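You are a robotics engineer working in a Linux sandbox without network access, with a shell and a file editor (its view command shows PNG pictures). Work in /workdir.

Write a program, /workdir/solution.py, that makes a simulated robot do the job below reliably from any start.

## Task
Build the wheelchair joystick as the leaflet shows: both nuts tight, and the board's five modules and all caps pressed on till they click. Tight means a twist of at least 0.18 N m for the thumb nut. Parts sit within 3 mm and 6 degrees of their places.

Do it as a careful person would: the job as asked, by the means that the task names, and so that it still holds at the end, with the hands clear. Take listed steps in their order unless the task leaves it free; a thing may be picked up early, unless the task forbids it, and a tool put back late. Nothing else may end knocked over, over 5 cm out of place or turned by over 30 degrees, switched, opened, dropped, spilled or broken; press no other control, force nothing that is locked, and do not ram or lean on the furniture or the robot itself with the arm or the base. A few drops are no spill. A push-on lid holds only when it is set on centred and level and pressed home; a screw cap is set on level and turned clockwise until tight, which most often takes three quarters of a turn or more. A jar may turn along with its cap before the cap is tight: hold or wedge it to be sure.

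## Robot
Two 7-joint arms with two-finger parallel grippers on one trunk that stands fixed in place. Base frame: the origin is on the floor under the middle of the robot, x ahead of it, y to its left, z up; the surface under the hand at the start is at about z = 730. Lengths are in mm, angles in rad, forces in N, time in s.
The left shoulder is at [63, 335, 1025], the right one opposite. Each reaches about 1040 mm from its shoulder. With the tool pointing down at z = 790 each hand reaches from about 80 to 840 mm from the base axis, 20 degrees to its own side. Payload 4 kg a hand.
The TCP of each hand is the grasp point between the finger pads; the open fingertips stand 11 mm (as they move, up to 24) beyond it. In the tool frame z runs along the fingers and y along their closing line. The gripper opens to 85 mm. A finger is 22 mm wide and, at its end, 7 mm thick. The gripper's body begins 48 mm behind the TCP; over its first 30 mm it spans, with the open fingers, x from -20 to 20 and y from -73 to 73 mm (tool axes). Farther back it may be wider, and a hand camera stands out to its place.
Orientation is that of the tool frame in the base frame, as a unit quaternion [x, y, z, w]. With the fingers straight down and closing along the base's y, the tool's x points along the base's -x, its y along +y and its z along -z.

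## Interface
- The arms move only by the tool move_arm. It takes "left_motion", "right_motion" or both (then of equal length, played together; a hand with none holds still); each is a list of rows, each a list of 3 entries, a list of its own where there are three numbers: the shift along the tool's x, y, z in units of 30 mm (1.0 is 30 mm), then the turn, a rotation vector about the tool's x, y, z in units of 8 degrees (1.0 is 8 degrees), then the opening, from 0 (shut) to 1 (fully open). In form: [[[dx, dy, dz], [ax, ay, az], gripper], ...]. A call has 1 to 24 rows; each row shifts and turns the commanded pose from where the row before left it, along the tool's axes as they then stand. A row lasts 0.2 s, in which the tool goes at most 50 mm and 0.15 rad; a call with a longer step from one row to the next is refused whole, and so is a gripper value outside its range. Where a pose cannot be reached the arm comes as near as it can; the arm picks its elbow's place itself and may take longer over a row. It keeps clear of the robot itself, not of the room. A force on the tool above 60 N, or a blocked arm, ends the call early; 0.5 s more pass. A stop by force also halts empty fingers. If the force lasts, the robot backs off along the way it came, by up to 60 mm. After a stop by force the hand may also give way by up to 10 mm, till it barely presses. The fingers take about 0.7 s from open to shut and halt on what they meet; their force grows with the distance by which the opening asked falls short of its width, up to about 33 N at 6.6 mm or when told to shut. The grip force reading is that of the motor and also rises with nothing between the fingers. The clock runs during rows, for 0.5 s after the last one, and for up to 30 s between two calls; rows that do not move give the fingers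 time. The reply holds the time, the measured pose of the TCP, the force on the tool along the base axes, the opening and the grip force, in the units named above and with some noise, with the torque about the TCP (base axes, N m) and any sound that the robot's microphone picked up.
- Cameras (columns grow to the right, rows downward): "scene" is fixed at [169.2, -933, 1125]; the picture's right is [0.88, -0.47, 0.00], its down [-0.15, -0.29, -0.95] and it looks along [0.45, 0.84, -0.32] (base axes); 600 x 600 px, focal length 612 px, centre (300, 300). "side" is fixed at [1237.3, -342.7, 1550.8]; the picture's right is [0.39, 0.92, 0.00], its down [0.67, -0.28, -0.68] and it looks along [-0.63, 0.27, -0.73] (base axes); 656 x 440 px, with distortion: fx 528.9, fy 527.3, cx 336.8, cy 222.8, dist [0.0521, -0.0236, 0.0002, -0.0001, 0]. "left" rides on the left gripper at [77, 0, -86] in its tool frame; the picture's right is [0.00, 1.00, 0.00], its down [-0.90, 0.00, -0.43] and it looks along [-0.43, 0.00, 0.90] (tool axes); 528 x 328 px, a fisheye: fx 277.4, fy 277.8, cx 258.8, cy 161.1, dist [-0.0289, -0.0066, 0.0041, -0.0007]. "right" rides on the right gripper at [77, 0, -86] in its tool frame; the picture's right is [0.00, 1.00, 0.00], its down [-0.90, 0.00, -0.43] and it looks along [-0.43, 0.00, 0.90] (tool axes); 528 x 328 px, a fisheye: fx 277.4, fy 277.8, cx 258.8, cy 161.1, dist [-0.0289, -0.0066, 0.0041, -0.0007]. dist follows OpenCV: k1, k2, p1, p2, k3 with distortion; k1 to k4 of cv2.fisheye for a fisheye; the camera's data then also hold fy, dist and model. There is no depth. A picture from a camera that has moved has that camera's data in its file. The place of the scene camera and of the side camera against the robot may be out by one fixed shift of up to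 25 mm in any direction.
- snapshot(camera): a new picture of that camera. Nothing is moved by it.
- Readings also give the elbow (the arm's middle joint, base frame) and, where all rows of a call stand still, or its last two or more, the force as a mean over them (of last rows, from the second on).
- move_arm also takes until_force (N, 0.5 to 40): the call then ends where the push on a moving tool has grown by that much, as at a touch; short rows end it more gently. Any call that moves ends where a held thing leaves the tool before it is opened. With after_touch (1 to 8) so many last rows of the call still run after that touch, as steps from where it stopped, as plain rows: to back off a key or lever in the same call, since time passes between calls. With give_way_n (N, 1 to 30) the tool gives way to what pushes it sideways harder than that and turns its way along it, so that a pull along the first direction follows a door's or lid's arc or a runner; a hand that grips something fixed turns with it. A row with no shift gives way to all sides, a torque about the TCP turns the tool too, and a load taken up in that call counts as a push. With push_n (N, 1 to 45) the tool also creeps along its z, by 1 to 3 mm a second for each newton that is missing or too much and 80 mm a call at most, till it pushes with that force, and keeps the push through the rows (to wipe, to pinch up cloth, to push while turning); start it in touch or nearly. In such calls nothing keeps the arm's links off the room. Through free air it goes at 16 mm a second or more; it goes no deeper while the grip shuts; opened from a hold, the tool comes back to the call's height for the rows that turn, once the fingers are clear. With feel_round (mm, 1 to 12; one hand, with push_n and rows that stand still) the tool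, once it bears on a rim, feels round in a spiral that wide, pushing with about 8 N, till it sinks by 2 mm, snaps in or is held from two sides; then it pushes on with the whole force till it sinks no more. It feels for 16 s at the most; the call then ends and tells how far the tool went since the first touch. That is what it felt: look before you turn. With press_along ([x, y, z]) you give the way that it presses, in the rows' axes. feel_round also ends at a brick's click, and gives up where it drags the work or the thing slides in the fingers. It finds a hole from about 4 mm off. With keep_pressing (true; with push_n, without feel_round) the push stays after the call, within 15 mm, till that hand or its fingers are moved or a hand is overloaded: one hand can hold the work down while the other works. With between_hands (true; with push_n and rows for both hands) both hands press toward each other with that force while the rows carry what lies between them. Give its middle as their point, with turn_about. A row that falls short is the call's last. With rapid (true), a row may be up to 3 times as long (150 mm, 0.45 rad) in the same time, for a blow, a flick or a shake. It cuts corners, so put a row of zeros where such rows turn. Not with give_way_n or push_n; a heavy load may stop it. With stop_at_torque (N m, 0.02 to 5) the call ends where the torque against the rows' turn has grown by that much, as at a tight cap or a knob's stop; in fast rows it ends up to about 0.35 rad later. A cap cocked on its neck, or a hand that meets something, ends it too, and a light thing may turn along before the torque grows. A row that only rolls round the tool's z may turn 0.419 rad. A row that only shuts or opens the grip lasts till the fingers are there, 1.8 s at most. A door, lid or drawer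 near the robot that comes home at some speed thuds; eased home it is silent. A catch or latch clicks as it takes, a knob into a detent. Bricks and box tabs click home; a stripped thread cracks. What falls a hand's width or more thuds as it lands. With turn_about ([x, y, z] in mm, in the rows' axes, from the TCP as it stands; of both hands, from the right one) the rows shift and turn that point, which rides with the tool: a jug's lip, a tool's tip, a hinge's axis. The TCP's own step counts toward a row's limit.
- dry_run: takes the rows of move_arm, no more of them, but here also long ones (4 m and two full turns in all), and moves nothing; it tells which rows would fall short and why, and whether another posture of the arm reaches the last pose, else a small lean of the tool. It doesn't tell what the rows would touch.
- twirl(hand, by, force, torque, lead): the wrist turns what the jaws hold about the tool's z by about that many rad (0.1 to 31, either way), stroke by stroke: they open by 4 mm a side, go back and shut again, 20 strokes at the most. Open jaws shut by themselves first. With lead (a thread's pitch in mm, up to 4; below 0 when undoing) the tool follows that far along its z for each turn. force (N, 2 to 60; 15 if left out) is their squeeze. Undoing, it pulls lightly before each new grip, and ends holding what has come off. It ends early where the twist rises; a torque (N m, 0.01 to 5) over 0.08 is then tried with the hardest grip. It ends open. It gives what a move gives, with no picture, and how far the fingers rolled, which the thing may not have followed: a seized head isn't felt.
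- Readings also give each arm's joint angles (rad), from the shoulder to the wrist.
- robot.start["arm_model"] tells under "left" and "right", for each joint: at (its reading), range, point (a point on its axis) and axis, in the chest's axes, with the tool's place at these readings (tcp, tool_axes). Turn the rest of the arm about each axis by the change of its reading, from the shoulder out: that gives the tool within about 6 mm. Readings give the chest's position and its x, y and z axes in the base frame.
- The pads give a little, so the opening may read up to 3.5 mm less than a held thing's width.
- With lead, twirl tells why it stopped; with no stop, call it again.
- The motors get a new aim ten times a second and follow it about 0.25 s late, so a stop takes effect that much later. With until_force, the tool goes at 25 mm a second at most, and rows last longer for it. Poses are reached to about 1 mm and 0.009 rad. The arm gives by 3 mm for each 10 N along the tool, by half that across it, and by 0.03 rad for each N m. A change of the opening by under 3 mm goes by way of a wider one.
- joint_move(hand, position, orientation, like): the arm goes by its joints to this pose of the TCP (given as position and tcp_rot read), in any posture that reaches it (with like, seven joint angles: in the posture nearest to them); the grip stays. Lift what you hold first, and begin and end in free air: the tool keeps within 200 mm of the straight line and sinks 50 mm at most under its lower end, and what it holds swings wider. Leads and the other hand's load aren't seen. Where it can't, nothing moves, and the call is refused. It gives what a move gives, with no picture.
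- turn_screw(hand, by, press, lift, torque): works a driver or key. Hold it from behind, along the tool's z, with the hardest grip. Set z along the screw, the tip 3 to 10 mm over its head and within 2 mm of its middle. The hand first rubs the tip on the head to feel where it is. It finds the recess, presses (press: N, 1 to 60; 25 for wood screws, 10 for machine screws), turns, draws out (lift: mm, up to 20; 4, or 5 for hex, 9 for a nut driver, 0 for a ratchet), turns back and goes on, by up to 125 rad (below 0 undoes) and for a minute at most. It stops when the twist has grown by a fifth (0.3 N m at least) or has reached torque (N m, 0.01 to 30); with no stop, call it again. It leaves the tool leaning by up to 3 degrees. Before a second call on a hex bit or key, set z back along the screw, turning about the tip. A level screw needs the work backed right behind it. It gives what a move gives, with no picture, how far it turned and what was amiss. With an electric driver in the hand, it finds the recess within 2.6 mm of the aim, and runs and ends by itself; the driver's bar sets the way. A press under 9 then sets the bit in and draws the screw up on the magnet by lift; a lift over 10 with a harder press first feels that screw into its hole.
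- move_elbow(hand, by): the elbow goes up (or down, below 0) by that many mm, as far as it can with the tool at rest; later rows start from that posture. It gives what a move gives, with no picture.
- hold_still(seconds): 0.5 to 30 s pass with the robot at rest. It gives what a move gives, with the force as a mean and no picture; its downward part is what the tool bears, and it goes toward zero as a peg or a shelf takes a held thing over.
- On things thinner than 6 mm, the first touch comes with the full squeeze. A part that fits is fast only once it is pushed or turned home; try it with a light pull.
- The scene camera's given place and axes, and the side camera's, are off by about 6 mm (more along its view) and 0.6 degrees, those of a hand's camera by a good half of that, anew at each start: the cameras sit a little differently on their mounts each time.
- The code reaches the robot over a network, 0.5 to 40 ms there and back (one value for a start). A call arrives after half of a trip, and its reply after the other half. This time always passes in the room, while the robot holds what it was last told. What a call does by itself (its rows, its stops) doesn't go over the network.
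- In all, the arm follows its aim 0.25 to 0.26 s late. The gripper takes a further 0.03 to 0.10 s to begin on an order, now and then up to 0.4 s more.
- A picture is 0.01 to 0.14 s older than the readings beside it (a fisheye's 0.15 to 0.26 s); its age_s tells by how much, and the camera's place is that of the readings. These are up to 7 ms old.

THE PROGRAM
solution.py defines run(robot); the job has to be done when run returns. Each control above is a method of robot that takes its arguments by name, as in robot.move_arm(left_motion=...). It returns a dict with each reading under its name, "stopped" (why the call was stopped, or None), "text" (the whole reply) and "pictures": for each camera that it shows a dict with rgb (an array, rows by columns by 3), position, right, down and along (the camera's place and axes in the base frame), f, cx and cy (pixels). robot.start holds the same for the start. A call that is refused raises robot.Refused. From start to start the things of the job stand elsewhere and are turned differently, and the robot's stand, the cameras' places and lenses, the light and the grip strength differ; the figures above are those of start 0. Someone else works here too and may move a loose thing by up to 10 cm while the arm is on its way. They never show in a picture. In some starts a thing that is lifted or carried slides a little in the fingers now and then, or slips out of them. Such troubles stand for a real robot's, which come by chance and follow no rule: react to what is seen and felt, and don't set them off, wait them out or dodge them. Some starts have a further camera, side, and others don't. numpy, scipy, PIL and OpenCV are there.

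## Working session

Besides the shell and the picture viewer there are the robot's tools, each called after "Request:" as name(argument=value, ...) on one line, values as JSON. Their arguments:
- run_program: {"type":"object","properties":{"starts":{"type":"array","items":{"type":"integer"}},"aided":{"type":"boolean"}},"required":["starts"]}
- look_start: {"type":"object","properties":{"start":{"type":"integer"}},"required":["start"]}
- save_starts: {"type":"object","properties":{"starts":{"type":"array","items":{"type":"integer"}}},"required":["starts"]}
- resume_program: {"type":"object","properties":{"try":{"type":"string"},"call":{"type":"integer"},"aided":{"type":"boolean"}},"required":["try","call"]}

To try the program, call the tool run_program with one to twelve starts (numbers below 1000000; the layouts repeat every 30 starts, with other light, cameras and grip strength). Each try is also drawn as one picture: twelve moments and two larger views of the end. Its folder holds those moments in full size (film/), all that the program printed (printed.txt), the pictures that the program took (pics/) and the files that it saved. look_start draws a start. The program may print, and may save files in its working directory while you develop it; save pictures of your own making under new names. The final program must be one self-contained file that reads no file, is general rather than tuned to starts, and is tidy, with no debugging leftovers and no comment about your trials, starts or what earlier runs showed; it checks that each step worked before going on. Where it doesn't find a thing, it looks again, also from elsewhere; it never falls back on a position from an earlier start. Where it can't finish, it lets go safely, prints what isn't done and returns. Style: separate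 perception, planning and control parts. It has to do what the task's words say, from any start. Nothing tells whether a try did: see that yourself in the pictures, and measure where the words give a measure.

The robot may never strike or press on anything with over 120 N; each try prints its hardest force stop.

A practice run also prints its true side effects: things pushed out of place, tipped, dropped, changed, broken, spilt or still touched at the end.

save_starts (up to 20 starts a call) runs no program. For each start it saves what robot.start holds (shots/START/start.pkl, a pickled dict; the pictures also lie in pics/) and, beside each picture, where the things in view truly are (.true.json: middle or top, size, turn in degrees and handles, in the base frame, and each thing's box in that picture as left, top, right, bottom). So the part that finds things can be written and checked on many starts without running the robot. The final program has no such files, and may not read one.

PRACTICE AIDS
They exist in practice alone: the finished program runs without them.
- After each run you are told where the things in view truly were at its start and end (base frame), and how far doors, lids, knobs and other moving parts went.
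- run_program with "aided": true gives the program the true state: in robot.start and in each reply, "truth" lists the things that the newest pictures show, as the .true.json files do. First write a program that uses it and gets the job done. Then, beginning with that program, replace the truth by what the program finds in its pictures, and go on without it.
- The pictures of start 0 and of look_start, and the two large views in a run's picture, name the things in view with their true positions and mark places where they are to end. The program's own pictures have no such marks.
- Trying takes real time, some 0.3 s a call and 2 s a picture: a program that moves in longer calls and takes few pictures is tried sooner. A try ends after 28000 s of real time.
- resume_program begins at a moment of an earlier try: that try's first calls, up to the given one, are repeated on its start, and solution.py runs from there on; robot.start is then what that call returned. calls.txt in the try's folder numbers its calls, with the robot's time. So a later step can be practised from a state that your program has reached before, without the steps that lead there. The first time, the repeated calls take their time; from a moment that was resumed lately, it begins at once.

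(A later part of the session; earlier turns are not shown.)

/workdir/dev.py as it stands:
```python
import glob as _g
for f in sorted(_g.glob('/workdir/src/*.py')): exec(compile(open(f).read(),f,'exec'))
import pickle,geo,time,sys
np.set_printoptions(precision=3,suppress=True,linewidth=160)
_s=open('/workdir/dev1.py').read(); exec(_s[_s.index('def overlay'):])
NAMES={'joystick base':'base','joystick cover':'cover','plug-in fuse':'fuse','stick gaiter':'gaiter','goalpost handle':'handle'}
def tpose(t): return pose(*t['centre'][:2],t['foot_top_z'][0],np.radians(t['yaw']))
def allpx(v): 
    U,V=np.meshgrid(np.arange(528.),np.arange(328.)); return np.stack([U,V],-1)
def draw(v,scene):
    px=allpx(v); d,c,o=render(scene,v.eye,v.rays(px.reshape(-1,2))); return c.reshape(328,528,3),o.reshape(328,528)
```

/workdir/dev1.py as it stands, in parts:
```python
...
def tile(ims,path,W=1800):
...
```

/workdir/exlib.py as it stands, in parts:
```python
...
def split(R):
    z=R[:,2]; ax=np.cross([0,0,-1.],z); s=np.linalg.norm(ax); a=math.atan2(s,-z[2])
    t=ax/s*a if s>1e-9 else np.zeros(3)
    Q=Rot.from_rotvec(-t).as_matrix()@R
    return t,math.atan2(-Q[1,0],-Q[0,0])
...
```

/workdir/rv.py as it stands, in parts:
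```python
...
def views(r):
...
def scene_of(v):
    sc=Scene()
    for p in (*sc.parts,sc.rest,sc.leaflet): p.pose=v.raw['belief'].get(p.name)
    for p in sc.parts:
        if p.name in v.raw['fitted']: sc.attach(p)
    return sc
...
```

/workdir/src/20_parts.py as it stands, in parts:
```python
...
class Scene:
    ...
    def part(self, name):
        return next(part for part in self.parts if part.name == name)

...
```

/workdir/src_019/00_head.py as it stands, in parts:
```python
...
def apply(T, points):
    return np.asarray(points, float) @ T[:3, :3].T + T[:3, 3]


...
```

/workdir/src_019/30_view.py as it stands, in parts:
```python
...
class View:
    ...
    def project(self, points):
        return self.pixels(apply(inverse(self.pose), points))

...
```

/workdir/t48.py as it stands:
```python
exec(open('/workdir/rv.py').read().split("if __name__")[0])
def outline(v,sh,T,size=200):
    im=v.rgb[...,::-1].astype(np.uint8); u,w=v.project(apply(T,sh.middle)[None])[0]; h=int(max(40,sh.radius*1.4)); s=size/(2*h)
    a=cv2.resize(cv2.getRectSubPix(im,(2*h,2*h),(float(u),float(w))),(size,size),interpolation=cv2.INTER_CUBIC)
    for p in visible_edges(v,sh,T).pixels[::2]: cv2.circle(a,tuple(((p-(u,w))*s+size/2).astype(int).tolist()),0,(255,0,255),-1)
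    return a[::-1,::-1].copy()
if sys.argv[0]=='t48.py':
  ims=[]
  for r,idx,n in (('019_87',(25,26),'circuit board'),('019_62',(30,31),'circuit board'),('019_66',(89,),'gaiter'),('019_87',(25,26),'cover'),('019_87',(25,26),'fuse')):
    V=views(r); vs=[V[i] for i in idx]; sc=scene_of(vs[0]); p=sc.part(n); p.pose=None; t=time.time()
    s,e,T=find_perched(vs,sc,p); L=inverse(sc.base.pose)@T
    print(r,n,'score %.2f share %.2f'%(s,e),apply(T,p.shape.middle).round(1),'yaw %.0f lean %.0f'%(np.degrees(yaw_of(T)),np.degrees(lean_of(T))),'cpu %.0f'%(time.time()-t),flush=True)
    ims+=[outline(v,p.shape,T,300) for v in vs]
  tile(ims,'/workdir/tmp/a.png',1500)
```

```bash
cd /workdir; grep -n "DROP of the radio" runs/020_start305/log.txt; awk '/DROP of the radio/{f=1} f' runs/020_start305/log.txt | grep "PIC\|>\|\*\*\*" | grep -v "review\|measure_seat\|plan_transfer" | head -40 | cut -c1-220; echo; awk '/DROP of the radio/{f=1} f' runs/020_start308/log.txt | grep "PIC\|>\|\*\*\*\|short" | grep -v "review\|measure_seat\|travel" | head -40 | cut -c1-220
```

```text
397:*** Setback: DROP of the radio module in phase aim at [112 0 121].
*** Setback: DROP of the radio module in phase aim at [112 0 121].
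#278 t625 l _build.recover.set_opening._chaos_play.<genexpr> r1  p[464.5 -60.8 851.1] e[0.1 -0.3 0.2] y-1.91 w31.8 F[0.1 0.1 0.1] Tz0.01  
#279 t626 l _build.recover.withdraw.move._chaos_play.<genexpr> r5  p[466.0 -59.9 881.6] e[1.3 0.9 0.5] y-1.91 w31.8 F[0.1 0.1 -0.1] Tz-0.01  
#280 t627 l look_round.looks.travel.move._chaos_play.<genexpr> r1  p[465.1 -60.9 901.1] e[-0.9 -1.0 0.3] y-1.91 w31.8 F[-0.7 0.1 0.4] Tz0.01  
#281 t629 l look_round.looks.travel.move._chaos_play.<genexpr> r6  p[463.6 -61.2 919.6] e[-0.9 -0.4 -0.4] y-2.09 w84.9 F[-0.3 0.1 0.0] Tz-0.02  
#282 t629 PIC 62 left _build.seek.look_round.looks._chaos_look.look
*** LANDED [('[457 -130 734]', [730.0, 738.0], 15.0, 90)] base [502.4 44.6 730.0] yaw -109.9 lean 0.0 stick [('[521 97 787]', [740.0, 834.0], 70.0, 0)]
   > search 
#283 t634 l _build.size_up.travel.move._chaos_play.<genexpr> r1  p[463.7 -61.2 919.7] e[0.1 0.0 0.1] y-2.09 w84.9 F[-0.0 0.2 -0.0] Tz0.00  
#284 t640 l _build.size_up.travel.move._chaos_play.<genexpr> r24  p[425.9 -121.9 868.2] y1.31 w31.9 F[-0.2 0.3 0.9] Tz0.01  
#285 t643 l _build.size_up.travel.move._chaos_play.<genexpr> r12  p[415.5 -141.4 810.2] e[1.5 1.5 0.3] y0.29 w31.9 F[0.3 -0.0 -0.5] Tz0.00  
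#286 t643 PIC 63 left _build.size_up._chaos_look.look
   > locate radio module [467.1 -127.0 733.8] yaw 4.3 lean 90.0 moved [0.1 -0.6] TRUE radio module [457 -130] z730 yaw 15 tilt 90 cpu 2.5
#287 t654 l _build.pick.travel.move._chaos_play.<genexpr> r6  p[437.7 -136.2 768.6] e[0.0 -1.3 -0.4] y0.27 w31.9 F[0.2 -0.2 -0.6] Tz0.02  
#288 t655 l _build.pick.advance._chaos_play.<genexpr> r2 until_force=4 p[441.3 -133.6 760.0] e[-0.9 0.1 -1.3] y0.26 w31.9 F[-0.1 -0.5 -1.0] Tz0.00  
#289 t656 l _build.pick.move._chaos_play.<genexpr> r4  p[443.2 -132.8 759.1] e[-0.5 0.5 0.4] y0.27 w31.9 F[-0.0 0.0 -0.2] Tz-0.01  
#290 t656 PIC 64 left _build.pick._chaos_look.look
   > still_there radio module True score 0.76 off [0.4 -0.4] cpu 0.3
#291 t658 l _build.pick.set_opening._chaos_play.<genexpr> r2  p[443.2 -132.8 759.1] e[-0.5 0.5 0.4] y0.27 w18.0 F[0.0 0.2 0.2] Tz0.04  
#292 t659 l _build.pick.move._chaos_play.<genexpr> r3  p[443.5 -132.4 780.5] e[0.3 0.4 -0.6] y0.27 w18.0 F[0.0 -0.4 -0.6] Tz0.00  
#293 t665 l _build.set_down.travel.move._chaos_play.<genexpr> r24  p[431.5 -102.9 784.3] e[-0.9 -0.5 0.1] y2.35 w18.0 F[-0.3 0.8 -1.0] Tz-0.04  
#294 t666 l _build.set_down.travel.move._chaos_play.<genexpr> r2  p[431.6 -102.9 784.3] e[-0.8 -0.5 0.1] y2.35 w18.0 F[0.2 0.0 0.1] Tz-0.03  
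#295 t669 l _build.set_down.advance._chaos_play.<genexpr> r13 until_force=3 p[433.4 -103.0 755.6] e[1.0 -0.6 9.4] y2.36 w18.0 F[-0.9 -0.8 1.0] Tz-0.02 STOP stopped in row 13 (left hand): the force on the tool changed by 
#296 t670 l _build.set_down.let_go.set_opening._chaos_play.<genexpr> r2  p[432.5 -102.3 755.3] e[0.1 0.1 9.1] y2.36 w26.9 F[-0.2 -0.1 0.1] Tz-0.01  
#297 t672 l _build.set_down.withdraw.move._chaos_play.<genexpr> r6  p[396.3 -66.6 786.5] e[-0.2 -0.6 -0.2] y2.36 w26.9 F[-0.4 0.2 0.2] Tz-0.01  
#298 t678 l _build.size_up.travel.unwind._chaos_play.<genexpr> r20  p[398.3 10.0 980.2] y2.36 w26.9 F[-0.1 -0.1 -0.3] Tz0.00  left hand out of reach, approached as far as the arm can: row 8 (row 8: joint 4 at its end (1 
#300 t685 l _build.size_up.travel.move._chaos_play.<genexpr> r1  p[400.2 519.6 979.9] e[0.5 -0.3 -0.1] y2.20 w26.9 F[-0.0 0.2 0.1] Tz-0.02  
#301 t690 l _build.size_up.travel.move._chaos_play.<genexpr> r20  p[455.0 -122.6 821.9] e[2.9 -0.5 -0.7] y2.36 w32.1 F[0.2 -0.1 -0.4] Tz0.01  
#302 t690 PIC 65 left _build.size_up._chaos_look.look
   > locate radio module [450.9 -120.2 730.0] yaw 135.5 lean 0.0 moved [0.9 -0.2]  cpu 2.0
#303 t694 l _build.pick.travel.move._chaos_play.<genexpr> r5  p[453.1 -122.9 780.1] e[0.0 -0.6 -0.5] y2.37 w32.1 F[0.1 -0.1 -0.7] Tz0.01  
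#304 t695 l _build.pick.advance._chaos_play.<genexpr> r3 until_force=4 p[451.9 -121.6 766.0] e[-1.2 0.7 0.4] y2.36 w32.1 F[-0.6 -0.1 0.0] Tz-0.05  
#305 t696 l _build.pick.move._chaos_play.<genexpr> r4  p[453.8 -123.1 762.8] e[0.7 -0.8 0.2] y2.37 w32.1 F[0.1 -0.2 -0.1] Tz0.00  
#306 t696 PIC 66 left _build.pick._chaos_look.look
   > still_there radio module True score 0.66 off [-0.1 -0.5] cpu 0.3
#307 t698 l _build.pick.set_opening._chaos_play.<genexpr> r2  p[453.7 -122.9 762.3] e[0.6 -0.6 -0.3] y2.37 w18.2 F[-0.1 0.0 0.1] Tz-0.01  
#308 t699 l _build.pick.move._chaos_play.<genexpr> r3  p[454.4 -121.8 785.3] e[0.7 1.1 1.0] y2.37 w18.2 F[-1.2 -0.7 0.3] Tz0.01  
#309 t703 l seat.aim.travel.move._chaos_play.<genexpr> r15  p[480.2 -13.1 827.4] e[-1.2 0.3 -1.9] y1.23 w18.2 F[0.1 0.1 0.3] Tz0.02  
#310 t703 PIC 67 left _build.fit.seat.aim._chaos_look.look
   > locate base [502.3 44.4 730.0] yaw -109.7 lean 0.0 moved [-0.1 -0.2] TRUE joystick base [503 45] z730 yaw -109 tilt 0 cpu 0.5

*** Setback: DROP of the radio module in phase high at [88 -2 112].
#231 t498 l _build.recover.set_opening._chaos_play.<genexpr> r1  p[504.4 -112.2 842.2] e[-1.9 -0.6 -1.1] y1.56 w31.8 F[-0.1 -0.1 0.1] Tz-0.04  
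#232 t499 l _build.recover.withdraw.move._chaos_play.<genexpr> r5  p[505.8 -111.9 871.3] e[1.4 0.3 -0.9] y1.56 w31.7 F[0.1 0.2 0.3] Tz-0.02  
#235 t502 PIC 53 left _build.seek.look_round.looks._chaos_look.look
*** LANDED [('[628 -61 734]', [730.0, 738.0], 125.0, 90)] base [506.4 -24.3 730.0] yaw -90.1 lean 0.0 stick [('[506 31 787]', [740.0, 834.0], 0.0, 0)]
   > search 
   > plan_transfer radio module left cost 0.7 open 32.0 ferry to [433 -182] cpu 3.0
#238 t510 PIC 54 left _build.size_up._chaos_look.look
   > locate radio module [637.3 -54.4 733.8] yaw 3.0 lean 90.0 moved [1.5 -0.7] TRUE radio module [628 -61] z730 yaw 125 tilt 90 cpu 2.8
   > plan_transfer radio module left cost 0.2 open 32.0 ferry to [603 -55] cpu 1.1
#241 t522 l _build.pick.advance._chaos_play.<genexpr> r2 until_force=4 p[623.1 -65.3 762.1] e[0.4 -0.7 0.4] y-2.53 w32.2 F[0.9 -0.3 0.9] Tz0.01  
#242 t523 l _build.pick.move._chaos_play.<genexpr> r4  p[622.7 -63.8 759.1] e[-0.8 0.2 0.2] y-2.53 w32.2 F[0.2 0.4 -0.2] Tz0.03  
#243 t523 PIC 55 left _build.pick._chaos_look.look
   > still_there radio module True score 0.52 off [-0.0 -1.2] cpu 0.3
#244 t525 l _build.pick.set_opening._chaos_play.<genexpr> r2  p[622.7 -63.8 759.1] e[-0.8 0.2 0.2] y-2.53 w18.1 F[0.0 0.1 0.2] Tz0.01  
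#245 t526 l _build.pick.move._chaos_play.<genexpr> r2  p[622.7 -64.1 780.5] e[0.0 -0.3 -0.6] y-2.53 w18.1 F[-0.1 -0.7 -0.4] Tz0.00  
#247 t531 l _build.set_down.advance._chaos_play.<genexpr> r13 until_force=3 p[603.3 -56.3 759.0] e[0.4 -1.1 8.1] y-2.01 w18.1 F[0.5 -0.1 0.0] Tz0.01 STOP stopped in row 12 (left hand): the force on the tool changed by as
#248 t532 l _build.set_down.let_go.set_opening._chaos_play.<genexpr> r2  p[602.9 -55.8 758.9] e[-0.0 -0.6 8.0] y-2.01 w31.5 F[0.3 0.1 0.1] Tz0.01  
#249 t534 l _build.set_down.withdraw.move._chaos_play.<genexpr> r6  p[593.3 -73.2 815.6] e[-0.7 1.3 0.4] y-2.01 w31.5 F[0.1 -0.1 0.8] Tz-0.01  
   > plan_transfer radio module right cost 0.0 open 32.0 ferry to [410 106] cpu 1.9
#254 t549 PIC 56 right _build.size_up._chaos_look.look
   > locate radio module [609.4 -41.2 733.8] yaw 66.3 lean 90.0 moved [-0.6 -1.2] TRUE radio module [606 -50] z730 yaw -115 tilt 90 cpu 2.6
   > plan_transfer radio module right cost 0.0 open 32.0 ferry to [410 106] cpu 2.0
#256 t556 r _build.pick.advance._chaos_play.<genexpr> r2 until_force=4 p[598.9 -63.7 761.1] e[0.4 0.9 -0.2] y1.14 w32.4 F[0.0 -0.1 0.4] Tz-0.01  
#257 t557 r _build.pick.move._chaos_play.<genexpr> r4  p[599.5 -62.9 759.0] e[0.3 0.3 0.3] y1.13 w32.4 F[0.4 0.0 -0.1] Tz0.01  
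#258 t557 PIC 57 right _build.pick._chaos_look.look
   > still_there radio module True score 0.75 off [0.0 0.5] cpu 0.4
#259 t559 r _build.pick.set_opening._chaos_play.<genexpr> r2  p[599.6 -62.9 759.1] e[0.4 0.3 0.4] y1.13 w17.8 F[-0.1 -0.2 0.3] Tz0.03  
#260 t560 r _build.pick.move._chaos_play.<genexpr> r3  p[599.4 -63.3 780.8] e[-0.2 -0.4 -0.3] y1.13 w17.8 F[0.1 0.1 -0.2] Tz-0.03  
*** Setback: the right arm fell short.
#263 t568 r _build.recover.withdraw.move._chaos_play.<genexpr> r4  p[419.9 94.8 799.8] y-2.82 w17.8 F[0.7 0.0 0.2] Tz0.00  right hand out of reach, approached as far as the arm can: row 1 (row 1: the arm would meet the r
#268 t593 r _build.recover.set_down.advance._chaos_play.<genexpr> r14 until_force=3 p[390.8 106.3 755.2] e[1.3 0.7 9.2] y-2.52 w17.8 F[0.0 0.4 0.3] Tz-0.01 STOP stopped in row 13 (right hand): the force on the tool chang
#269 t594 r recover.set_down.let_go.set_opening._chaos_play.<genexpr> r2  p[389.9 105.6 754.9] e[0.4 -0.0 8.9] y-2.52 w31.7 F[-0.1 -0.1 -0.1] Tz0.03  
#270 t596 r recover.set_down.withdraw.move._chaos_play.<genexpr> r6  p[348.8 77.7 786.3] e[0.7 1.8 0.2] y-2.52 w31.7 F[-0.2 -0.0 0.4] Tz-0.01  
   > plan_transfer radio module right cost 0.2 open 32.0  cpu 0.2
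#275 t613 PIC 58 right _build.size_up._chaos_look.look
   > locate radio module [409.8 120.3 730.0] yaw 36.4 lean 0.0 moved [-0.2 0.3] TRUE radio module [410 120] z730 yaw 36 tilt 0 cpu 1.7
   > plan_transfer radio module right cost 0.2 open 32.0  cpu 0.2
#277 t618 r _build.pick.advance._chaos_play.<genexpr> r3 until_force=4 p[406.6 119.4 765.5] e[-0.8 0.9 -0.1] y-2.50 w31.7 F[0.8 0.1 0.1] Tz0.03  
#278 t619 r _build.pick.move._chaos_play.<genexpr> r4  p[408.4 118.1 762.7] e[1.0 -0.4 0.1] y-2.50 w31.7 F[-0.1 -0.4 -0.2] Tz-0.02  
```

```bash
cd /workdir && grep "still_there radio\|locate radio" runs/020_start308/log.txt | tail -22 | cut -c1-170;  grep "locate radio" runs/020_start305/log.txt | cut -c1-170; cat > t52.py <<'E'
exec(open('t48.py').read().split("if sys.argv")[0])
def crop(v,p,h=26,size=240):
    im=v.rgb[...,::-1].astype(np.uint8); u,w=v.project(np.array(p,float)[None])[0]
    a=cv2.resize(cv2.getRectSubPix(im,(2*h,2*h),(float(u),float(w))),(size,size),interpolation=cv2.INTER_CUBIC)[::-1,::-1].copy()
    cv2.putText(a,'%d'%v.i,(5,20),0,0.6,(0,0,255),1); return a
if sys.argv[0]=='t52.py':
  ims=[]
  for a in sys.argv[1:]:
    r,n,idx=a.split(':'); V=views(r)
    for i in idx.split(','):
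        v=V[int(i)]; sc=scene_of(v); p=sc.part(n); ims.append(crop(v,apply(p.pose,p.shape.middle),int(p.shape.radius*2.2)))
  tile(ims,'/workdir/tmp/a.png',1680)
E
python3 t52.py "020_305:radio module:60,63,64,65,66,69,70" "020_308:radio module:51,54,55,56,57,58,59"
```

```text
   > locate radio module [637.3 -54.4 733.8] yaw 3.0 lean 90.0 moved [1.5 -0.7] TRUE radio module [628 -61] z730 yaw 125 tilt 90 cpu 2.8
   > still_there radio module True score 0.52 off [-0.0 -1.2] cpu 0.3
   > locate radio module [609.4 -41.2 733.8] yaw 66.3 lean 90.0 moved [-0.6 -1.2] TRUE radio module [606 -50] z730 yaw -115 tilt 90 cpu 2.6
   > still_there radio module True score 0.75 off [0.0 0.5] cpu 0.4
   > locate radio module [409.8 120.3 730.0] yaw 36.4 lean 0.0 moved [-0.2 0.3] TRUE radio module [410 120] z730 yaw 36 tilt 0 cpu 1.7
   > still_there radio module False score 0.52 off [8.1 5.5] cpu 0.3
   > locate radio module [410.4 120.1 730.0] yaw 35.4 lean 0.0 moved [0.6 -0.2] TRUE radio module [410 120] z730 yaw 36 tilt 0 cpu 1.8
   > still_there radio module False score 0.50 off [8.1 5.3] cpu 0.3
   > locate radio module [410.1 120.2 730.0] yaw 37.0 lean 0.0 moved [-0.2 0.0] TRUE radio module [410 120] z730 yaw 36 tilt 0 cpu 1.9
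   > still_there radio module False score 0.54 off [8.1 5.3] cpu 0.3
   > locate radio module [409.8 120.0 730.0] yaw 36.6 lean 0.0 moved [-0.3 -0.1] TRUE radio module [410 120] z730 yaw 36 tilt 0 cpu 1.8
   > still_there radio module False score 0.46 off [8.1 6.1] cpu 0.3
   > locate radio module [410.4 120.1 730.0] yaw 35.5 lean 0.0 moved [0.5 0.0] TRUE radio module [410 120] z730 yaw 36 tilt 0 cpu 1.7
   > still_there radio module False score 0.54 off [8.1 5.3] cpu 0.3
   > locate radio module [410.3 120.0 730.0] yaw 35.4 lean 0.0 moved [-0.1 -0.0] TRUE radio module [410 120] z730 yaw 36 tilt 0 cpu 1.8
   > still_there radio module False score 0.54 off [8.1 5.1] cpu 0.3
   > locate radio module [410.1 120.4 730.0] yaw 35.7 lean 0.0 moved [-0.2 0.4] TRUE radio module [410 120] z730 yaw 36 tilt 0 cpu 1.8
   > still_there radio module False score 0.53 off [8.1 5.3] cpu 0.3
   > locate radio module [410.2 119.9 730.0] yaw 36.5 lean 0.0 moved [0.1 -0.6] TRUE radio module [410 120] z730 yaw 36 tilt 0 cpu 1.8
   > still_there radio module False score 0.49 off [8.1 5.4] cpu 0.3
   > locate radio module [410.1 120.6 730.0] yaw 35.1 lean 0.0 moved [-0.1 0.7] TRUE radio module [410 120] z730 yaw 36 tilt 0 cpu 1.8
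   > still_there radio module True score 0.59 off [6.6 2.9] cpu 0.3
   > locate radio module [735.1 86.5 730.0] yaw 79.7 lean 0.0 moved [-0.7 -0.3] TRUE radio module [735 87] z730 yaw -99 tilt 0 cpu 0.5
   > locate radio module [569.7 0.9 730.0] yaw 80.0 lean 0.0 moved [-0.3 0.9] TRUE radio module [570 1] z730 yaw 80 tilt 0 cpu 1.9
   > locate radio module [467.1 -127.0 733.8] yaw 4.3 lean 90.0 moved [0.1 -0.6] TRUE radio module [457 -130] z730 yaw 15 tilt 90 cpu 2.5
   > locate radio module [450.9 -120.2 730.0] yaw 135.5 lean 0.0 moved [0.9 -0.2]  cpu 2.0
   > locate radio module [409.2 -20.5 730.0] yaw 165.0 lean 0.0 moved [-0.8 -0.5]  cpu 1.9
   > locate radio module [409.6 -19.9 730.0] yaw 165.0 lean 0.0 moved [-0.4 0.1]  cpu 1.9
   > locate radio module [410.5 -20.5 730.0] yaw 164.9 lean 0.0 moved [0.5 -0.5] TRUE radio module [410 -21] z730 yaw -15 tilt 180 cpu 1.9
   > locate radio module [409.5 -20.8 730.0] yaw 165.0 lean 0.0 moved [-0.5 -0.8] TRUE radio module [409 -21] z730 yaw -15 tilt 180 cpu 2.0
   > locate radio module [408.8 -20.1 730.0] yaw 164.4 lean 0.0 moved [-1.2 -0.1] TRUE radio module [409 -20] z730 yaw -15 tilt 180 cpu 2.2
   > locate radio module [411.0 -18.8 730.0] yaw 164.3 lean 0.0 moved [1.0 1.2] TRUE radio module [411 -19] z730 yaw -15 tilt 180 cpu 2.0
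   > locate radio module [410.4 -21.3 730.0] yaw 163.9 lean 0.0 moved [0.4 -1.3]  cpu 2.1
   > locate radio module [410.7 -19.7 730.0] yaw 163.6 lean 0.0 moved [0.7 0.3] TRUE radio module [411 -20] z730 yaw -17 tilt 180 cpu 2.0
```

View /workdir/tmp/a.png

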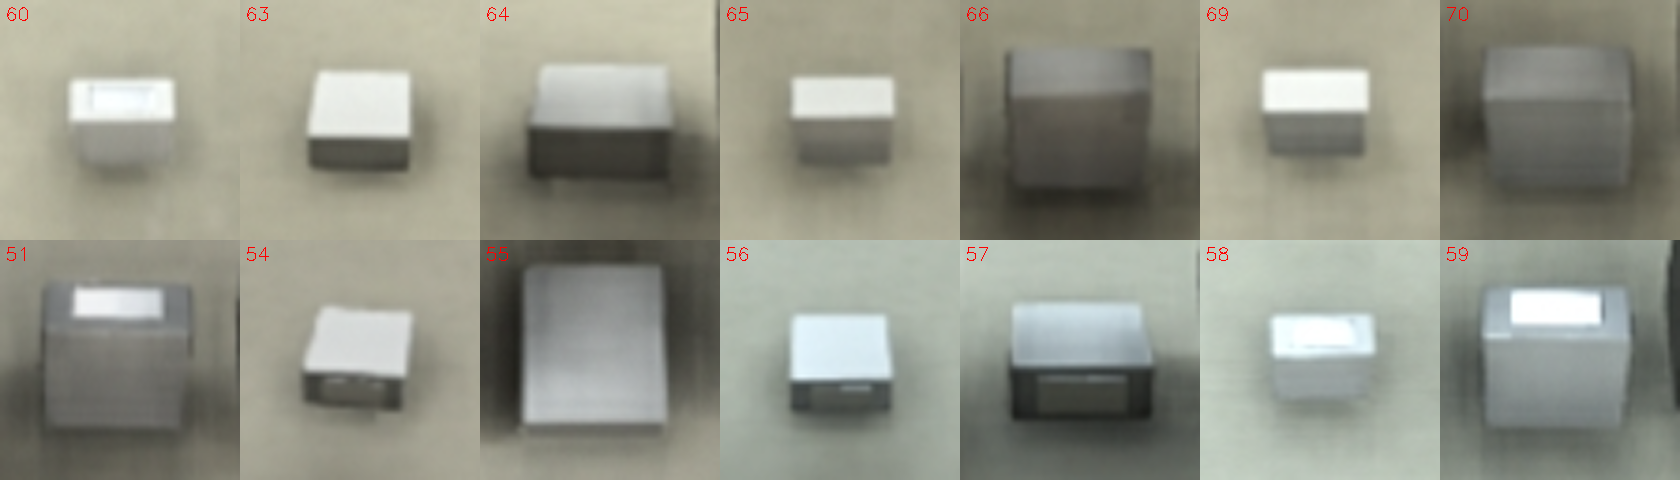

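```bash
cd /workdir && grep -H "find_perched" runs/020_start*/log.txt | sed 's/runs.020_start//; s/.log.txt:   > find_perched//' | cut -c1-210
```

```text
304 centring cone score 0.80 middle [599.8 -9.8 746.1] [599.5 -10.6 752.5] yaw 162.7 lean 172.1 TRUE [('[599 -10 747]', [740.0, 753.0], 143.0, 180)] cpu 22.0
305 buzzer score 0.86 middle [477.2 -24.7 763.7] [477.7 -24.1 755.8] yaw 12.9 lean 5.7 TRUE [('[477 -25 764]', [756.0, 772.0], 171.0, 0)] cpu 22.5
305 fuse score 0.74 middle [468.0 -23.1 759.6] [460.6 -17.2 759.4] yaw -119.8 lean 89.3 TRUE [('[468 -23 760]', [756.0, 764.0], -78.0, 90)] cpu 39.2
305 display score 0.62 middle [507.1 53.4 769.3] [505.6 50.2 782.9] yaw -73.6 lean 165.4 TRUE [] cpu 77.6
305 relay score 0.82 middle [494.7 24.2 761.8] [493.9 23.4 752.5] yaw 69.9 lean 7.1 TRUE [] cpu 46.7
308 buzzer score 0.84 middle [510.7 -47.3 763.0] [507.6 -44.3 769.7] yaw -173.5 lean 147.4 TRUE [('[511 -46 763]', [749.0, 776.0], 179.0, 30)] cpu 23.6
308 fuse score 0.69 middle [506.5 -92.4 762.2] [506.5 -92.4 752.7] yaw 89.5 lean 0.2 TRUE [('[507 -93 762]', [752.0, 771.0], 89.0, 0)] cpu 37.7
308 display score 0.75 middle [505.9 -21.3 767.1] [505.5 -22.2 753.1] yaw 90.9 lean 3.9 TRUE [('[506 -21 767]', [752.0, 781.0], 91.0, 0)] cpu 70.1
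308 relay score 0.87 middle [507.4 -67.4 777.4] [507.3 -67.4 768.0] yaw 85.8 lean 0.7 TRUE [('[508 -68 777]', [767.0, 786.0], -94.0, 0)] cpu 48.3
310 cover score 0.49 middle [501.5 111.0 752.8] [507.6 113.1 731.2] yaw -98.9 lean 16.6 TRUE [('[507 105 760]', [730.0, 790.0], 80.0, 90)] cpu 57.6
310 cover score 0.47 middle [502.3 103.9 760.1] [502.9 106.7 737.8] yaw -102.2 lean 7.3 TRUE [('[507 105 760]', [730.0, 790.0], 80.0, 90)] cpu 55.7
310 cover score 0.44 middle [617.8 -100.8 779.6] [617.8 -100.8 757.1] yaw -153.7 lean 0.0 TRUE [('[614 -112 751]', [723.0, 779.0], 29.0, 177)] cpu 61.3
310 cover score 0.66 middle [613.2 -111.7 758.9] [613.9 -111.1 736.4] yaw 29.1 lean 2.4 TRUE [('[614 -112 751]', [723.0, 779.0], 29.0, 177)] cpu 59.4
310 cover score 0.41 middle [616.8 -119.8 771.1] [623.0 -116.5 749.8] yaw 22.5 lean 18.1 TRUE [('[630 -120 751]', [723.0, 779.0], -1.0, 177)] cpu 56.1
310 cover score 0.28 middle [616.9 -78.3 815.5] [616.9 -78.3 793.0] yaw 21.5 lean 0.0 TRUE [('[630 -120 751]', [723.0, 779.0], -1.0, 177)] cpu 57.5
310 cover score 0.30 middle [558.5 -58.2 772.0] [555.7 -57.6 749.6] yaw 77.3 lean 7.3 TRUE [('[630 -120 751]', [723.0, 779.0], -1.0, 177)] cpu 60.1
310 cover score 0.29 middle [558.6 -58.1 772.0] [555.8 -57.5 749.7] yaw 77.3 lean 7.3 TRUE [('[630 -120 751]', [723.0, 779.0], -1.0, 177)] cpu 58.8
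310 cover score 0.61 middle [629.3 -121.4 755.5] [630.3 -118.7 733.2] yaw -0.9 lean 7.2 TRUE [('[630 -120 751]', [723.0, 779.0], -1.0, 177)] cpu 60.6
310 cover score 0.32 middle [569.1 -81.7 752.0] [570.6 -87.2 730.2] yaw 58.1 lean 14.5 TRUE [('[630 -122 751]', [723.0, 779.0], -1.0, 177)] cpu 61.5
310 cover score 0.29 middle [558.6 -59.3 771.6] [555.8 -58.7 749.3] yaw 77.3 lean 7.3 TRUE [('[630 -122 751]', [723.0, 779.0], -1.0, 177)] cpu 60.7
310 cover score 0.48 middle [617.7 -112.9 770.8] [621.9 -109.7 748.9] yaw 7.7 lean 13.6 TRUE [('[630 -122 751]', [723.0, 779.0], -1.0, 177)] cpu 62.5
310 cover score 0.29 middle [558.4 -60.1 770.9] [555.6 -59.5 748.5] yaw 77.3 lean 7.3 TRUE [('[630 -122 751]', [723.0, 779.0], -1.0, 177)] cpu 64.6
310 cover score 0.42 middle [614.1 -110.7 773.6] [618.7 -106.9 751.9] yaw 18.3 lean 15.4 TRUE [('[630 -122 751]', [723.0, 779.0], -1.0, 177)] cpu 63.7
310 cover score 0.29 middle [558.6 -59.8 770.5] [555.8 -59.1 748.2] yaw 77.3 lean 7.3 TRUE [('[630 -122 751]', [723.0, 779.0], -1.0, 177)] cpu 61.9
310 cover score 0.67 middle [629.1 -121.4 758.7] [630.1 -121.3 736.2] yaw -1.4 lean 2.5 TRUE [('[630 -122 751]', [723.0, 779.0], -1.0, 177)] cpu 58.6
312 red cap score 0.85 middle [517.8 12.5 802.0] [517.7 12.5 795.0] yaw -12.9 lean 0.3 TRUE [] cpu 22.7
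312 green cap score 0.65 middle [543.9 22.7 786.8] [543.8 22.7 779.8] yaw -0.0 lean 0.0 TRUE [] cpu 21.7
312 first thumb nut score 0.40 middle [565.9 -63.8 774.7] [564.3 -69.6 778.0] yaw -72.7 lean 119.4 TRUE [('[327 71 737]', [730.0, 744.0], 119.0, 0), ('[-492 1437 13]', [-5.0, 31.0], -59.0, 90)] cpu 27.3
312 first thumb nut score 0.37 middle [565.1 -63.8 774.7] [565.0 -69.6 778.3] yaw -79.7 lean 121.7 TRUE [('[327 71 737]', [730.0, 744.0], 119.0, 0), ('[-492 1437 13]', [-5.0, 31.0], -59.0, 90)] cpu 26.8
312 first thumb nut score 0.46 middle [565.0 -65.9 774.4] [565.1 -71.2 778.8] yaw -54.6 lean 129.5 TRUE [('[327 71 737]', [730.0, 744.0], 119.0, 0), ('[-492 1437 13]', [-5.0, 31.0], -59.0, 90)] cpu 28.0
312 first thumb nut score 0.44 middle [564.1 -67.0 774.4] [566.4 -71.7 778.8] yaw -103.3 lean 130.0 TRUE [('[327 71 737]', [730.0, 744.0], 119.0, 0), ('[-492 1437 13]', [-5.0, 31.0], -59.0, 90)] cpu 28.7
312 first thumb nut score 0.43 middle [564.4 -66.1 774.5] [565.1 -71.5 778.6] yaw -78.7 lean 127.5 TRUE [('[327 71 737]', [730.0, 744.0], 119.0, 0), ('[-492 1437 13]', [-5.0, 31.0], -59.0, 90)] cpu 29.1
312 first thumb nut score 0.46 middle [564.0 -67.1 774.7] [566.9 -71.5 779.1] yaw -54.5 lean 129.5 TRUE [('[327 71 737]', [730.0, 744.0], 119.0, 0), ('[-492 1437 13]', [-5.0, 31.0], -59.0, 90)] cpu 27.5
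312 first thumb nut score 0.45 middle [565.5 -66.3 774.0] [567.4 -71.4 778.1] yaw -29.6 lean 127.7 TRUE [('[327 71 737]', [730.0, 744.0], 119.0, 0), ('[-492 1437 13]', [-5.0, 31.0], -59.0, 90)] cpu 28.3
312 first thumb nut score 0.57 middle [467.0 141.3 729.8] [467.2 147.3 733.1] yaw 62.4 lean 118.1 TRUE [('[327 71 737]', [730.0, 744.0], 119.0, 0), ('[-492 1437 13]', [-5.0, 31.0], -59.0, 90)] cpu 25.5
312 first thumb nut score 0.62 middle [467.1 141.3 731.3] [467.9 147.4 734.2] yaw 59.9 lean 115.6 TRUE [('[327 71 737]', [730.0, 744.0], 119.0, 0), ('[-492 1437 13]', [-5.0, 31.0], -59.0, 90)] cpu 25.1
312 first thumb nut score 0.52 middle [465.3 140.4 734.9] [467.1 146.8 736.3] yaw 10.6 lean 101.8 TRUE [('[327 71 737]', [730.0, 744.0], 119.0, 0), ('[-492 1437 13]', [-5.0, 31.0], -59.0, 90)] cpu 25.5
312 first thumb nut score 0.52 middle [468.4 140.0 733.7] [467.6 146.4 736.0] yaw 36.9 lean 109.8 TRUE [('[327 71 737]', [730.0, 744.0], 119.0, 0), ('[-492 1437 13]', [-5.0, 31.0], -59.0, 90)] cpu 26.7
312 first thumb nut score 0.45 middle [564.6 -66.6 774.5] [568.0 -70.9 778.6] yaw -82.1 lean 127.1 TRUE [('[327 71 737]', [730.0, 744.0], 119.0, 0), ('[-492 1437 13]', [-5.0, 31.0], -59.0, 90)] cpu 32.1
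312 first thumb nut score 0.50 middle [466.9 139.6 734.1] [466.3 146.1 736.3] yaw 95.8 lean 109.2 TRUE [('[327 71 737]', [730.0, 744.0], 119.0, 0), ('[-492 1437 13]', [-5.0, 31.0], -59.0, 90)] cpu 26.3
312 first thumb nut score 0.55 middle [466.5 140.4 729.2] [468.5 146.8 730.6] yaw 49.9 lean 101.1 TRUE [('[327 71 737]', [730.0, 744.0], 119.0, 0), ('[-492 1437 13]', [-5.0, 31.0], -59.0, 90)] cpu 25.9
312 first thumb nut score 0.61 middle [468.2 140.3 730.6] [467.6 146.7 733.0] yaw 97.9 lean 110.1 TRUE [('[327 71 737]', [730.0, 744.0], 119.0, 0), ('[-492 1437 13]', [-5.0, 31.0], -59.0, 90)] cpu 26.2
312 first thumb nut score 0.58 middle [465.8 139.0 736.1] [465.9 145.5 738.3] yaw 95.9 lean 108.4 TRUE [('[327 71 737]', [730.0, 744.0], 119.0, 0), ('[-492 1437 13]', [-5.0, 31.0], -59.0, 90)] cpu 25.1
315 handle cap score 0.84 middle [507.5 -73.5 832.7] [507.4 -73.5 823.7] yaw 169.7 lean 0.1 TRUE [('[507 -74 832]', [823.0, 841.0], -106.0, 0)] cpu 31.5
323 gaiter score 0.83 middle [574.5 38.4 793.8] [574.4 38.4 778.3] yaw -0.0 lean 0.1 TRUE [('[574 39 793]', [778.0, 809.0], -64.0, 0)] cpu 63.0
323 gaiter score 0.94 middle [614.3 93.6 743.8] [617.9 80.4 751.2] yaw -34.7 lean 118.1 TRUE [('[614 94 745]', [712.0, 778.0], -158.0, 118)] cpu 59.8
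323 gaiter score 0.63 middle [643.3 79.4 736.1] [653.1 85.6 725.8] yaw 148.5 lean 48.3 TRUE [('[649 90 745]', [711.0, 778.0], -158.0, 118)] cpu 60.6
323 gaiter score 0.59 middle [607.4 91.2 747.9] [618.6 88.7 737.4] yaw 143.8 lean 47.5 TRUE [('[619 94 745]', [708.0, 782.0], -75.0, 118)] cpu 60.9
323 gaiter score 0.59 middle [606.7 92.5 748.7] [616.8 88.1 737.7] yaw 156.8 lean 45.0 TRUE [('[619 94 745]', [708.0, 782.0], -75.0, 118)] cpu 60.1
323 gaiter score 0.59 middle [616.0 85.3 755.3] [613.9 89.8 740.6] yaw -2.6 lean 18.8 TRUE [('[619 94 745]', [708.0, 782.0], -75.0, 118)] cpu 58.9
323 gaiter score 0.59 middle [607.2 92.2 749.3] [618.1 90.1 738.4] yaw 156.8 lean 45.6 TRUE [('[619 96 745]', [708.0, 782.0], -74.0, 118)] cpu 62.8
323 gaiter score 0.56 middle [607.1 91.8 742.8] [620.6 88.8 735.6] yaw 123.8 lean 62.6 TRUE [('[619 96 745]', [708.0, 782.0], -74.0, 118)] cpu 64.3
323 gaiter score 0.60 middle [617.5 86.6 753.9] [613.1 91.2 739.7] yaw 0.0 lean 24.1 TRUE [('[619 96 745]', [708.0, 782.0], -74.0, 118)] cpu 60.3
323 gaiter score 0.61 middle [617.3 87.0 753.3] [613.0 91.9 739.2] yaw -8.6 lean 25.0 TRUE [('[619 97 745]', [708.0, 782.0], -74.0, 118)] cpu 60.9
323 handle score 0.72 middle [561.0 57.2 805.9] [561.0 57.3 787.9] yaw 93.1 lean 0.5 TRUE [('[561 57 807]', [789.0, 825.0], 93.0, 0)] cpu 254.4
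323 handle cap score 0.74 middle [545.8 71.9 833.9] [554.8 71.9 833.3] yaw 95.1 lean 86.5 TRUE [('[546 72 832]', [819.0, 846.0], 89.0, 88)] cpu 30.8
```

```bash
cd /workdir && awk '/DROP of the handle cap/{f=1} f' runs/020_start315/log.txt | grep "PIC\|   >\|\*\*\*\|short" | grep -v "review\|measure_seat\|travel" | sed 's/._chaos_look.look//; s/_build.//' | head -50 | cut -c1-170; echo;  awk '/DROP of the gaiter ring/{exit} /FAILURE/{f=1} f' runs/020_start323/log.txt | grep "PIC\|   >\|\*\*\*\|short" | grep -v "review\|measure_seat\|travel" | sed 's/._chaos_look.look//; s/_build.//' | head -30 | cut -c1-170
```

```text
*** Setback: DROP of the handle cap in phase high at [-57 1 157].
#214 t434 PIC 52 right seek.look_round.looks
*** LANDED [('[507 -74 832]', [823.0, 841.0], -106.0, 0)] base [563.3 -78.4 730.0] yaw 10.3 lean 0.0 stick [('[509 -88 787]', [740.0, 834.0], -170.0, 0)]
   > search 
#216 t440 PIC 53 right seek.look_round.looks
   > search 
#218 t444 PIC 54 right seek.look_on_assembly.looks
#220 t448 PIC 55 right seek.look_on_assembly.looks
#223 t455 PIC 56 right seek.look_on_assembly.looks
   > find_perched handle cap score 0.84 middle [507.5 -73.5 832.7] [507.4 -73.5 823.7] yaw 169.7 lean 0.1 TRUE [('[507 -74 832]', [823.0, 841.0], -106.0, 0)] cpu 31.5
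   > plan_transfer handle cap right cost 0.2 open 34.0 ferry to [550 20] cpu 7.7
#237 t509 PIC 57 right seek.look_round.looks
   > search 
   > plan_transfer handle cap right cost 0.0 open 34.0  cpu 0.9
#241 t518 PIC 58 right size_up
   > locate handle cap [549.4 20.1 730.0] yaw 0.0 lean 0.0 moved [0.1 0.1] TRUE handle cap [549 20] z730 yaw -106 tilt 0 cpu 0.9
   > search 
   > plan_transfer handle cap right cost 0.0 open 34.0  cpu 0.9
#245 t525 PIC 59 right pick
   > still_there handle cap True score 0.93 off [-0.3 0.2] cpu 0.3
*** Setback: the handle cap shifted in the fingers.
#257 t554 PIC 60 right seek.look_round.looks
   > search 
   > plan_transfer handle cap left cost 0.0 open 34.0 ferry to [533 8] cpu 0.4
#261 t566 PIC 61 left size_up
   > locate handle cap [466.0 11.2 739.8] yaw 60.3 lean 90.0 moved [1.0 1.9] TRUE handle cap [469 17] z726 yaw 148 tilt 88 cpu 1.1
   > plan_transfer handle cap left cost 0.0 open 34.0 ferry to [534 9] cpu 0.4
#265 t572 PIC 62 left pick
   > still_there handle cap True score 0.95 off [0.4 0.6] cpu 0.4
   > plan_transfer handle cap left cost 0.0 open 34.0  cpu 1.4
#274 t594 PIC 63 left size_up
   > locate handle cap [550.7 1.0 748.0] yaw -180.0 lean 180.0 moved [0.7 1.0] TRUE handle cap [550 1] z730 yaw 76 tilt 180 cpu 0.9
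   > plan_transfer handle cap left cost 0.0 open 34.0 ferry to [542 8] cpu 0.7
#279 t605 PIC 64 left pick
   > still_there handle cap True score 0.94 off [-0.4 2.2] cpu 0.6
   > plan_transfer handle cap left cost 1.4 open 34.0 ferry to [507 39] cpu 1.8
#288 t626 PIC 65 left size_up
   > locate handle cap [553.2 2.4 739.8] yaw 134.8 lean 90.0 moved [3.2 2.4] TRUE handle cap [559 -4] z728 yaw -135 tilt 90 cpu 1.0
   > plan_transfer handle cap left cost 0.5 open 34.0 ferry to [507 39] cpu 1.6
#292 t632 PIC 66 left pick
   > still_there handle cap True score 0.95 off [-0.3 0.2] cpu 0.3
   > plan_transfer handle cap left cost 0.0 open 34.0 ferry to [612 25] cpu 1.3
#301 t655 PIC 67 left size_up
   > locate handle cap [508.9 43.4 739.8] yaw -165.9 lean 90.0 moved [-1.1 3.4] TRUE handle cap [501 41] z727 yaw 100 tilt 89 cpu 1.1
   > plan_transfer handle cap left cost 0.0 open 34.0 ferry to [612 25] cpu 1.3
#305 t662 PIC 68 left pick
   > still_there handle cap True score 0.94 off [-1.9 -0.6] cpu 0.4
   > plan_transfer handle cap left cost 0.1 open 34.0  cpu 1.1
#316 t694 PIC 69 left size_up
   > locate handle cap [629.5 19.5 730.0] yaw -0.0 lean 0.0 moved [-0.5 -0.5] TRUE handle cap [630 20] z730 yaw -176 tilt 0 cpu 1.0

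*** FAILURE the gaiter could not be fitted
   > plan_transfer gaiter ring right cost 0.0 open 68.0  cpu 0.8
#289 t880 PIC 80 right size_up
   > locate gaiter ring [505.6 -284.4 730.0] yaw 0.1 lean 0.0 moved [0.5 0.6] TRUE gaiter ring [506 -284] z730 yaw -27 tilt 0 cpu 0.3
   > plan_transfer gaiter ring right cost 0.0 open 68.0  cpu 0.8
#293 t886 PIC 81 right pick
   > still_there gaiter ring False score 0.00 off [0.0 0.0] cpu 0.4
*** Setback: the gaiter ring is not between the fingers.
   > plan_transfer gaiter ring right cost 0.0 open 68.0  cpu 0.8
#298 t892 PIC 82 right size_up
   > locate gaiter ring None moved   cpu 0.3
*** Setback: the gaiter ring has been moved.
#303 t899 PIC 83 right seek.look_round.looks
   > search 
   > plan_transfer gaiter ring right cost 0.0 open 68.0  cpu 1.0
#306 t905 PIC 84 right size_up
   > locate gaiter ring [453.0 -247.1 730.0] yaw 0.0 lean 0.0 moved [0.2 0.1] TRUE gaiter ring [453 -247] z730 yaw -30 tilt 0 cpu 0.3
   > plan_transfer gaiter ring right cost 0.0 open 68.0  cpu 1.0
#310 t910 PIC 85 right pick
   > still_there gaiter ring True score 0.60 off [0.4 0.0] cpu 0.4
#314 t918 PIC 86 right fit.seat.aim
   > locate base [563.9 19.9 730.0] yaw -86.9 lean 0.0 moved [0.3 -1.1] TRUE joystick base [564 22] z730 yaw -88 tilt 0 cpu 0.4
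```

```bash
cd /workdir && awk '/FAILURE/{exit} /DROP of the gaiter in/{n++} n>1' runs/020_start323/log.txt | grep "PIC\|   >\|\*\*\*\|short\|pick" | grep -v "review\|measure_seat" | sed 's/._chaos_look.look//; s/_build.//; s/._chaos_play.<genexpr>//' | head -48 | cut -c1-170; python3 rv.py 020_323:35,36,37,38 020_310:19,20,21,22,23
```

```text
*** Setback: DROP of the gaiter in phase high at [-57 2 155].
#134 t321 PIC 36 left seek.look_round.looks
*** LANDED [('[614 94 745]', [712.0, 778.0], -158.0, 118)] base [563.6 20.7 730.0] yaw -87.2 lean 0.0 stick [('[562 77 787]', [740.0, 834.0], 1.0, 0)]
   > search 
#136 t327 PIC 37 left seek.look_round.looks
   > search 
#138 t330 PIC 38 left seek.look_on_assembly.looks
#140 t334 PIC 39 left seek.look_on_assembly.looks
#143 t341 PIC 40 left seek.look_on_assembly.looks
   > on_its_seat gaiter False cpu 0.2
   > find_perched gaiter score 0.94 middle [614.3 93.6 743.8] [617.9 80.4 751.2] yaw -34.7 lean 118.1 TRUE [('[614 94 745]', [712.0, 778.0], -158.0, 118)] cpu 59.8
   > plan_transfer gaiter left cost 5.1 open 56.6 ferry to [647 90] cpu 1.0
#146 t378 l pick.travel.move r5  p[618.4 89.0 803.4] e[3.1 -1.0 1.2] y-2.88 w56.8 F[0.4 -0.0 -0.1] Tz0.02  
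#147 t380 l pick.advance r7 until_force=4 p[611.4 90.5 766.7] e[-3.9 0.5 -2.5] y-2.87 w56.8 F[-0.6 0.2 0.2] Tz-0.01  
#148 t381 l pick.advance r3 until_force=4 p[616.4 91.9 766.4] e[1.1 1.9 0.2] y-2.87 w56.8 F[0.9 0.1 -0.1] Tz-0.01  
#149 t382 l pick.set_opening r2  p[616.3 91.6 765.8] e[1.0 1.6 -0.4] y-2.88 w35.2 F[-0.0 -0.1 0.0] Tz0.00  
#150 t383 l pick.move r2  p[615.2 90.7 788.6] e[-1.1 -0.9 0.8] y-2.88 w35.2 F[0.5 -0.1 -1.0] Tz-0.02  
#157 t394 PIC 41 left seek.look_round.looks
   > search 
#159 t400 PIC 42 left seek.look_round.looks
   > search 
#161 t403 PIC 43 left seek.look_on_assembly.looks
#163 t408 PIC 44 left seek.look_on_assembly.looks
#165 t412 PIC 45 left seek.look_on_assembly.looks
   > on_its_seat gaiter False cpu 0.1
   > find_perched gaiter score 0.63 middle [643.3 79.4 736.1] [653.1 85.6 725.8] yaw 148.5 lean 48.3 TRUE [('[649 90 745]', [711.0, 778.0], -158.0, 118)] cpu 60.6
   > plan_transfer gaiter left cost 0.0 open 58.2 ferry to [642 80] cpu 0.8
#168 t448 l pick.travel.move r5  p[642.3 83.8 776.9] e[-2.7 -1.8 0.2] y2.88 w58.9 F[0.1 -0.5 -1.1] Tz0.00  
#169 t450 l pick.advance r4 until_force=4 p[645.5 87.4 762.8] e[0.5 1.8 1.6] y2.88 w58.9 F[-1.0 -0.6 0.1] Tz-0.01  
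#170 t451 l pick.advance r4 until_force=4 p[645.3 86.2 759.1] e[0.3 0.6 0.9] y2.88 w58.9 F[0.3 0.3 -0.3] Tz0.01  
#171 t452 l pick.set_opening r2  p[645.3 85.9 759.4] e[0.3 0.3 1.2] y2.87 w44.2 F[-0.1 -0.3 0.2] Tz0.02  
#172 t453 l pick.move r2  p[644.3 86.6 781.2] e[-1.0 0.7 -0.2] y2.88 w44.2 F[-0.2 0.6 -0.3] Tz0.00  
#179 t464 PIC 46 left seek.look_round.looks
   > search 
#181 t467 PIC 47 left seek.look_on_assembly.looks
#183 t471 PIC 48 left seek.look_on_assembly.looks
#186 t478 PIC 49 left seek.look_on_assembly.looks
   > on_its_seat gaiter False cpu 0.1
   > find_perched gaiter score 0.59 middle [607.4 91.2 747.9] [618.6 88.7 737.4] yaw 143.8 lean 47.5 TRUE [('[619 94 745]', [708.0, 782.0], -75.0, 118)] cpu 60.9
   > plan_transfer gaiter none cpu 0.5
*** Setback: no way was found to reach the gaiter.
#191 t514 PIC 50 left seek.look_round.looks
   > search 
#193 t520 PIC 51 left seek.look_round.looks
   > search 
#195 t522 PIC 52 left seek.look_on_assembly.looks
#197 t527 PIC 53 left seek.look_on_assembly.looks
#199 t531 PIC 54 left seek.look_on_assembly.looks
```

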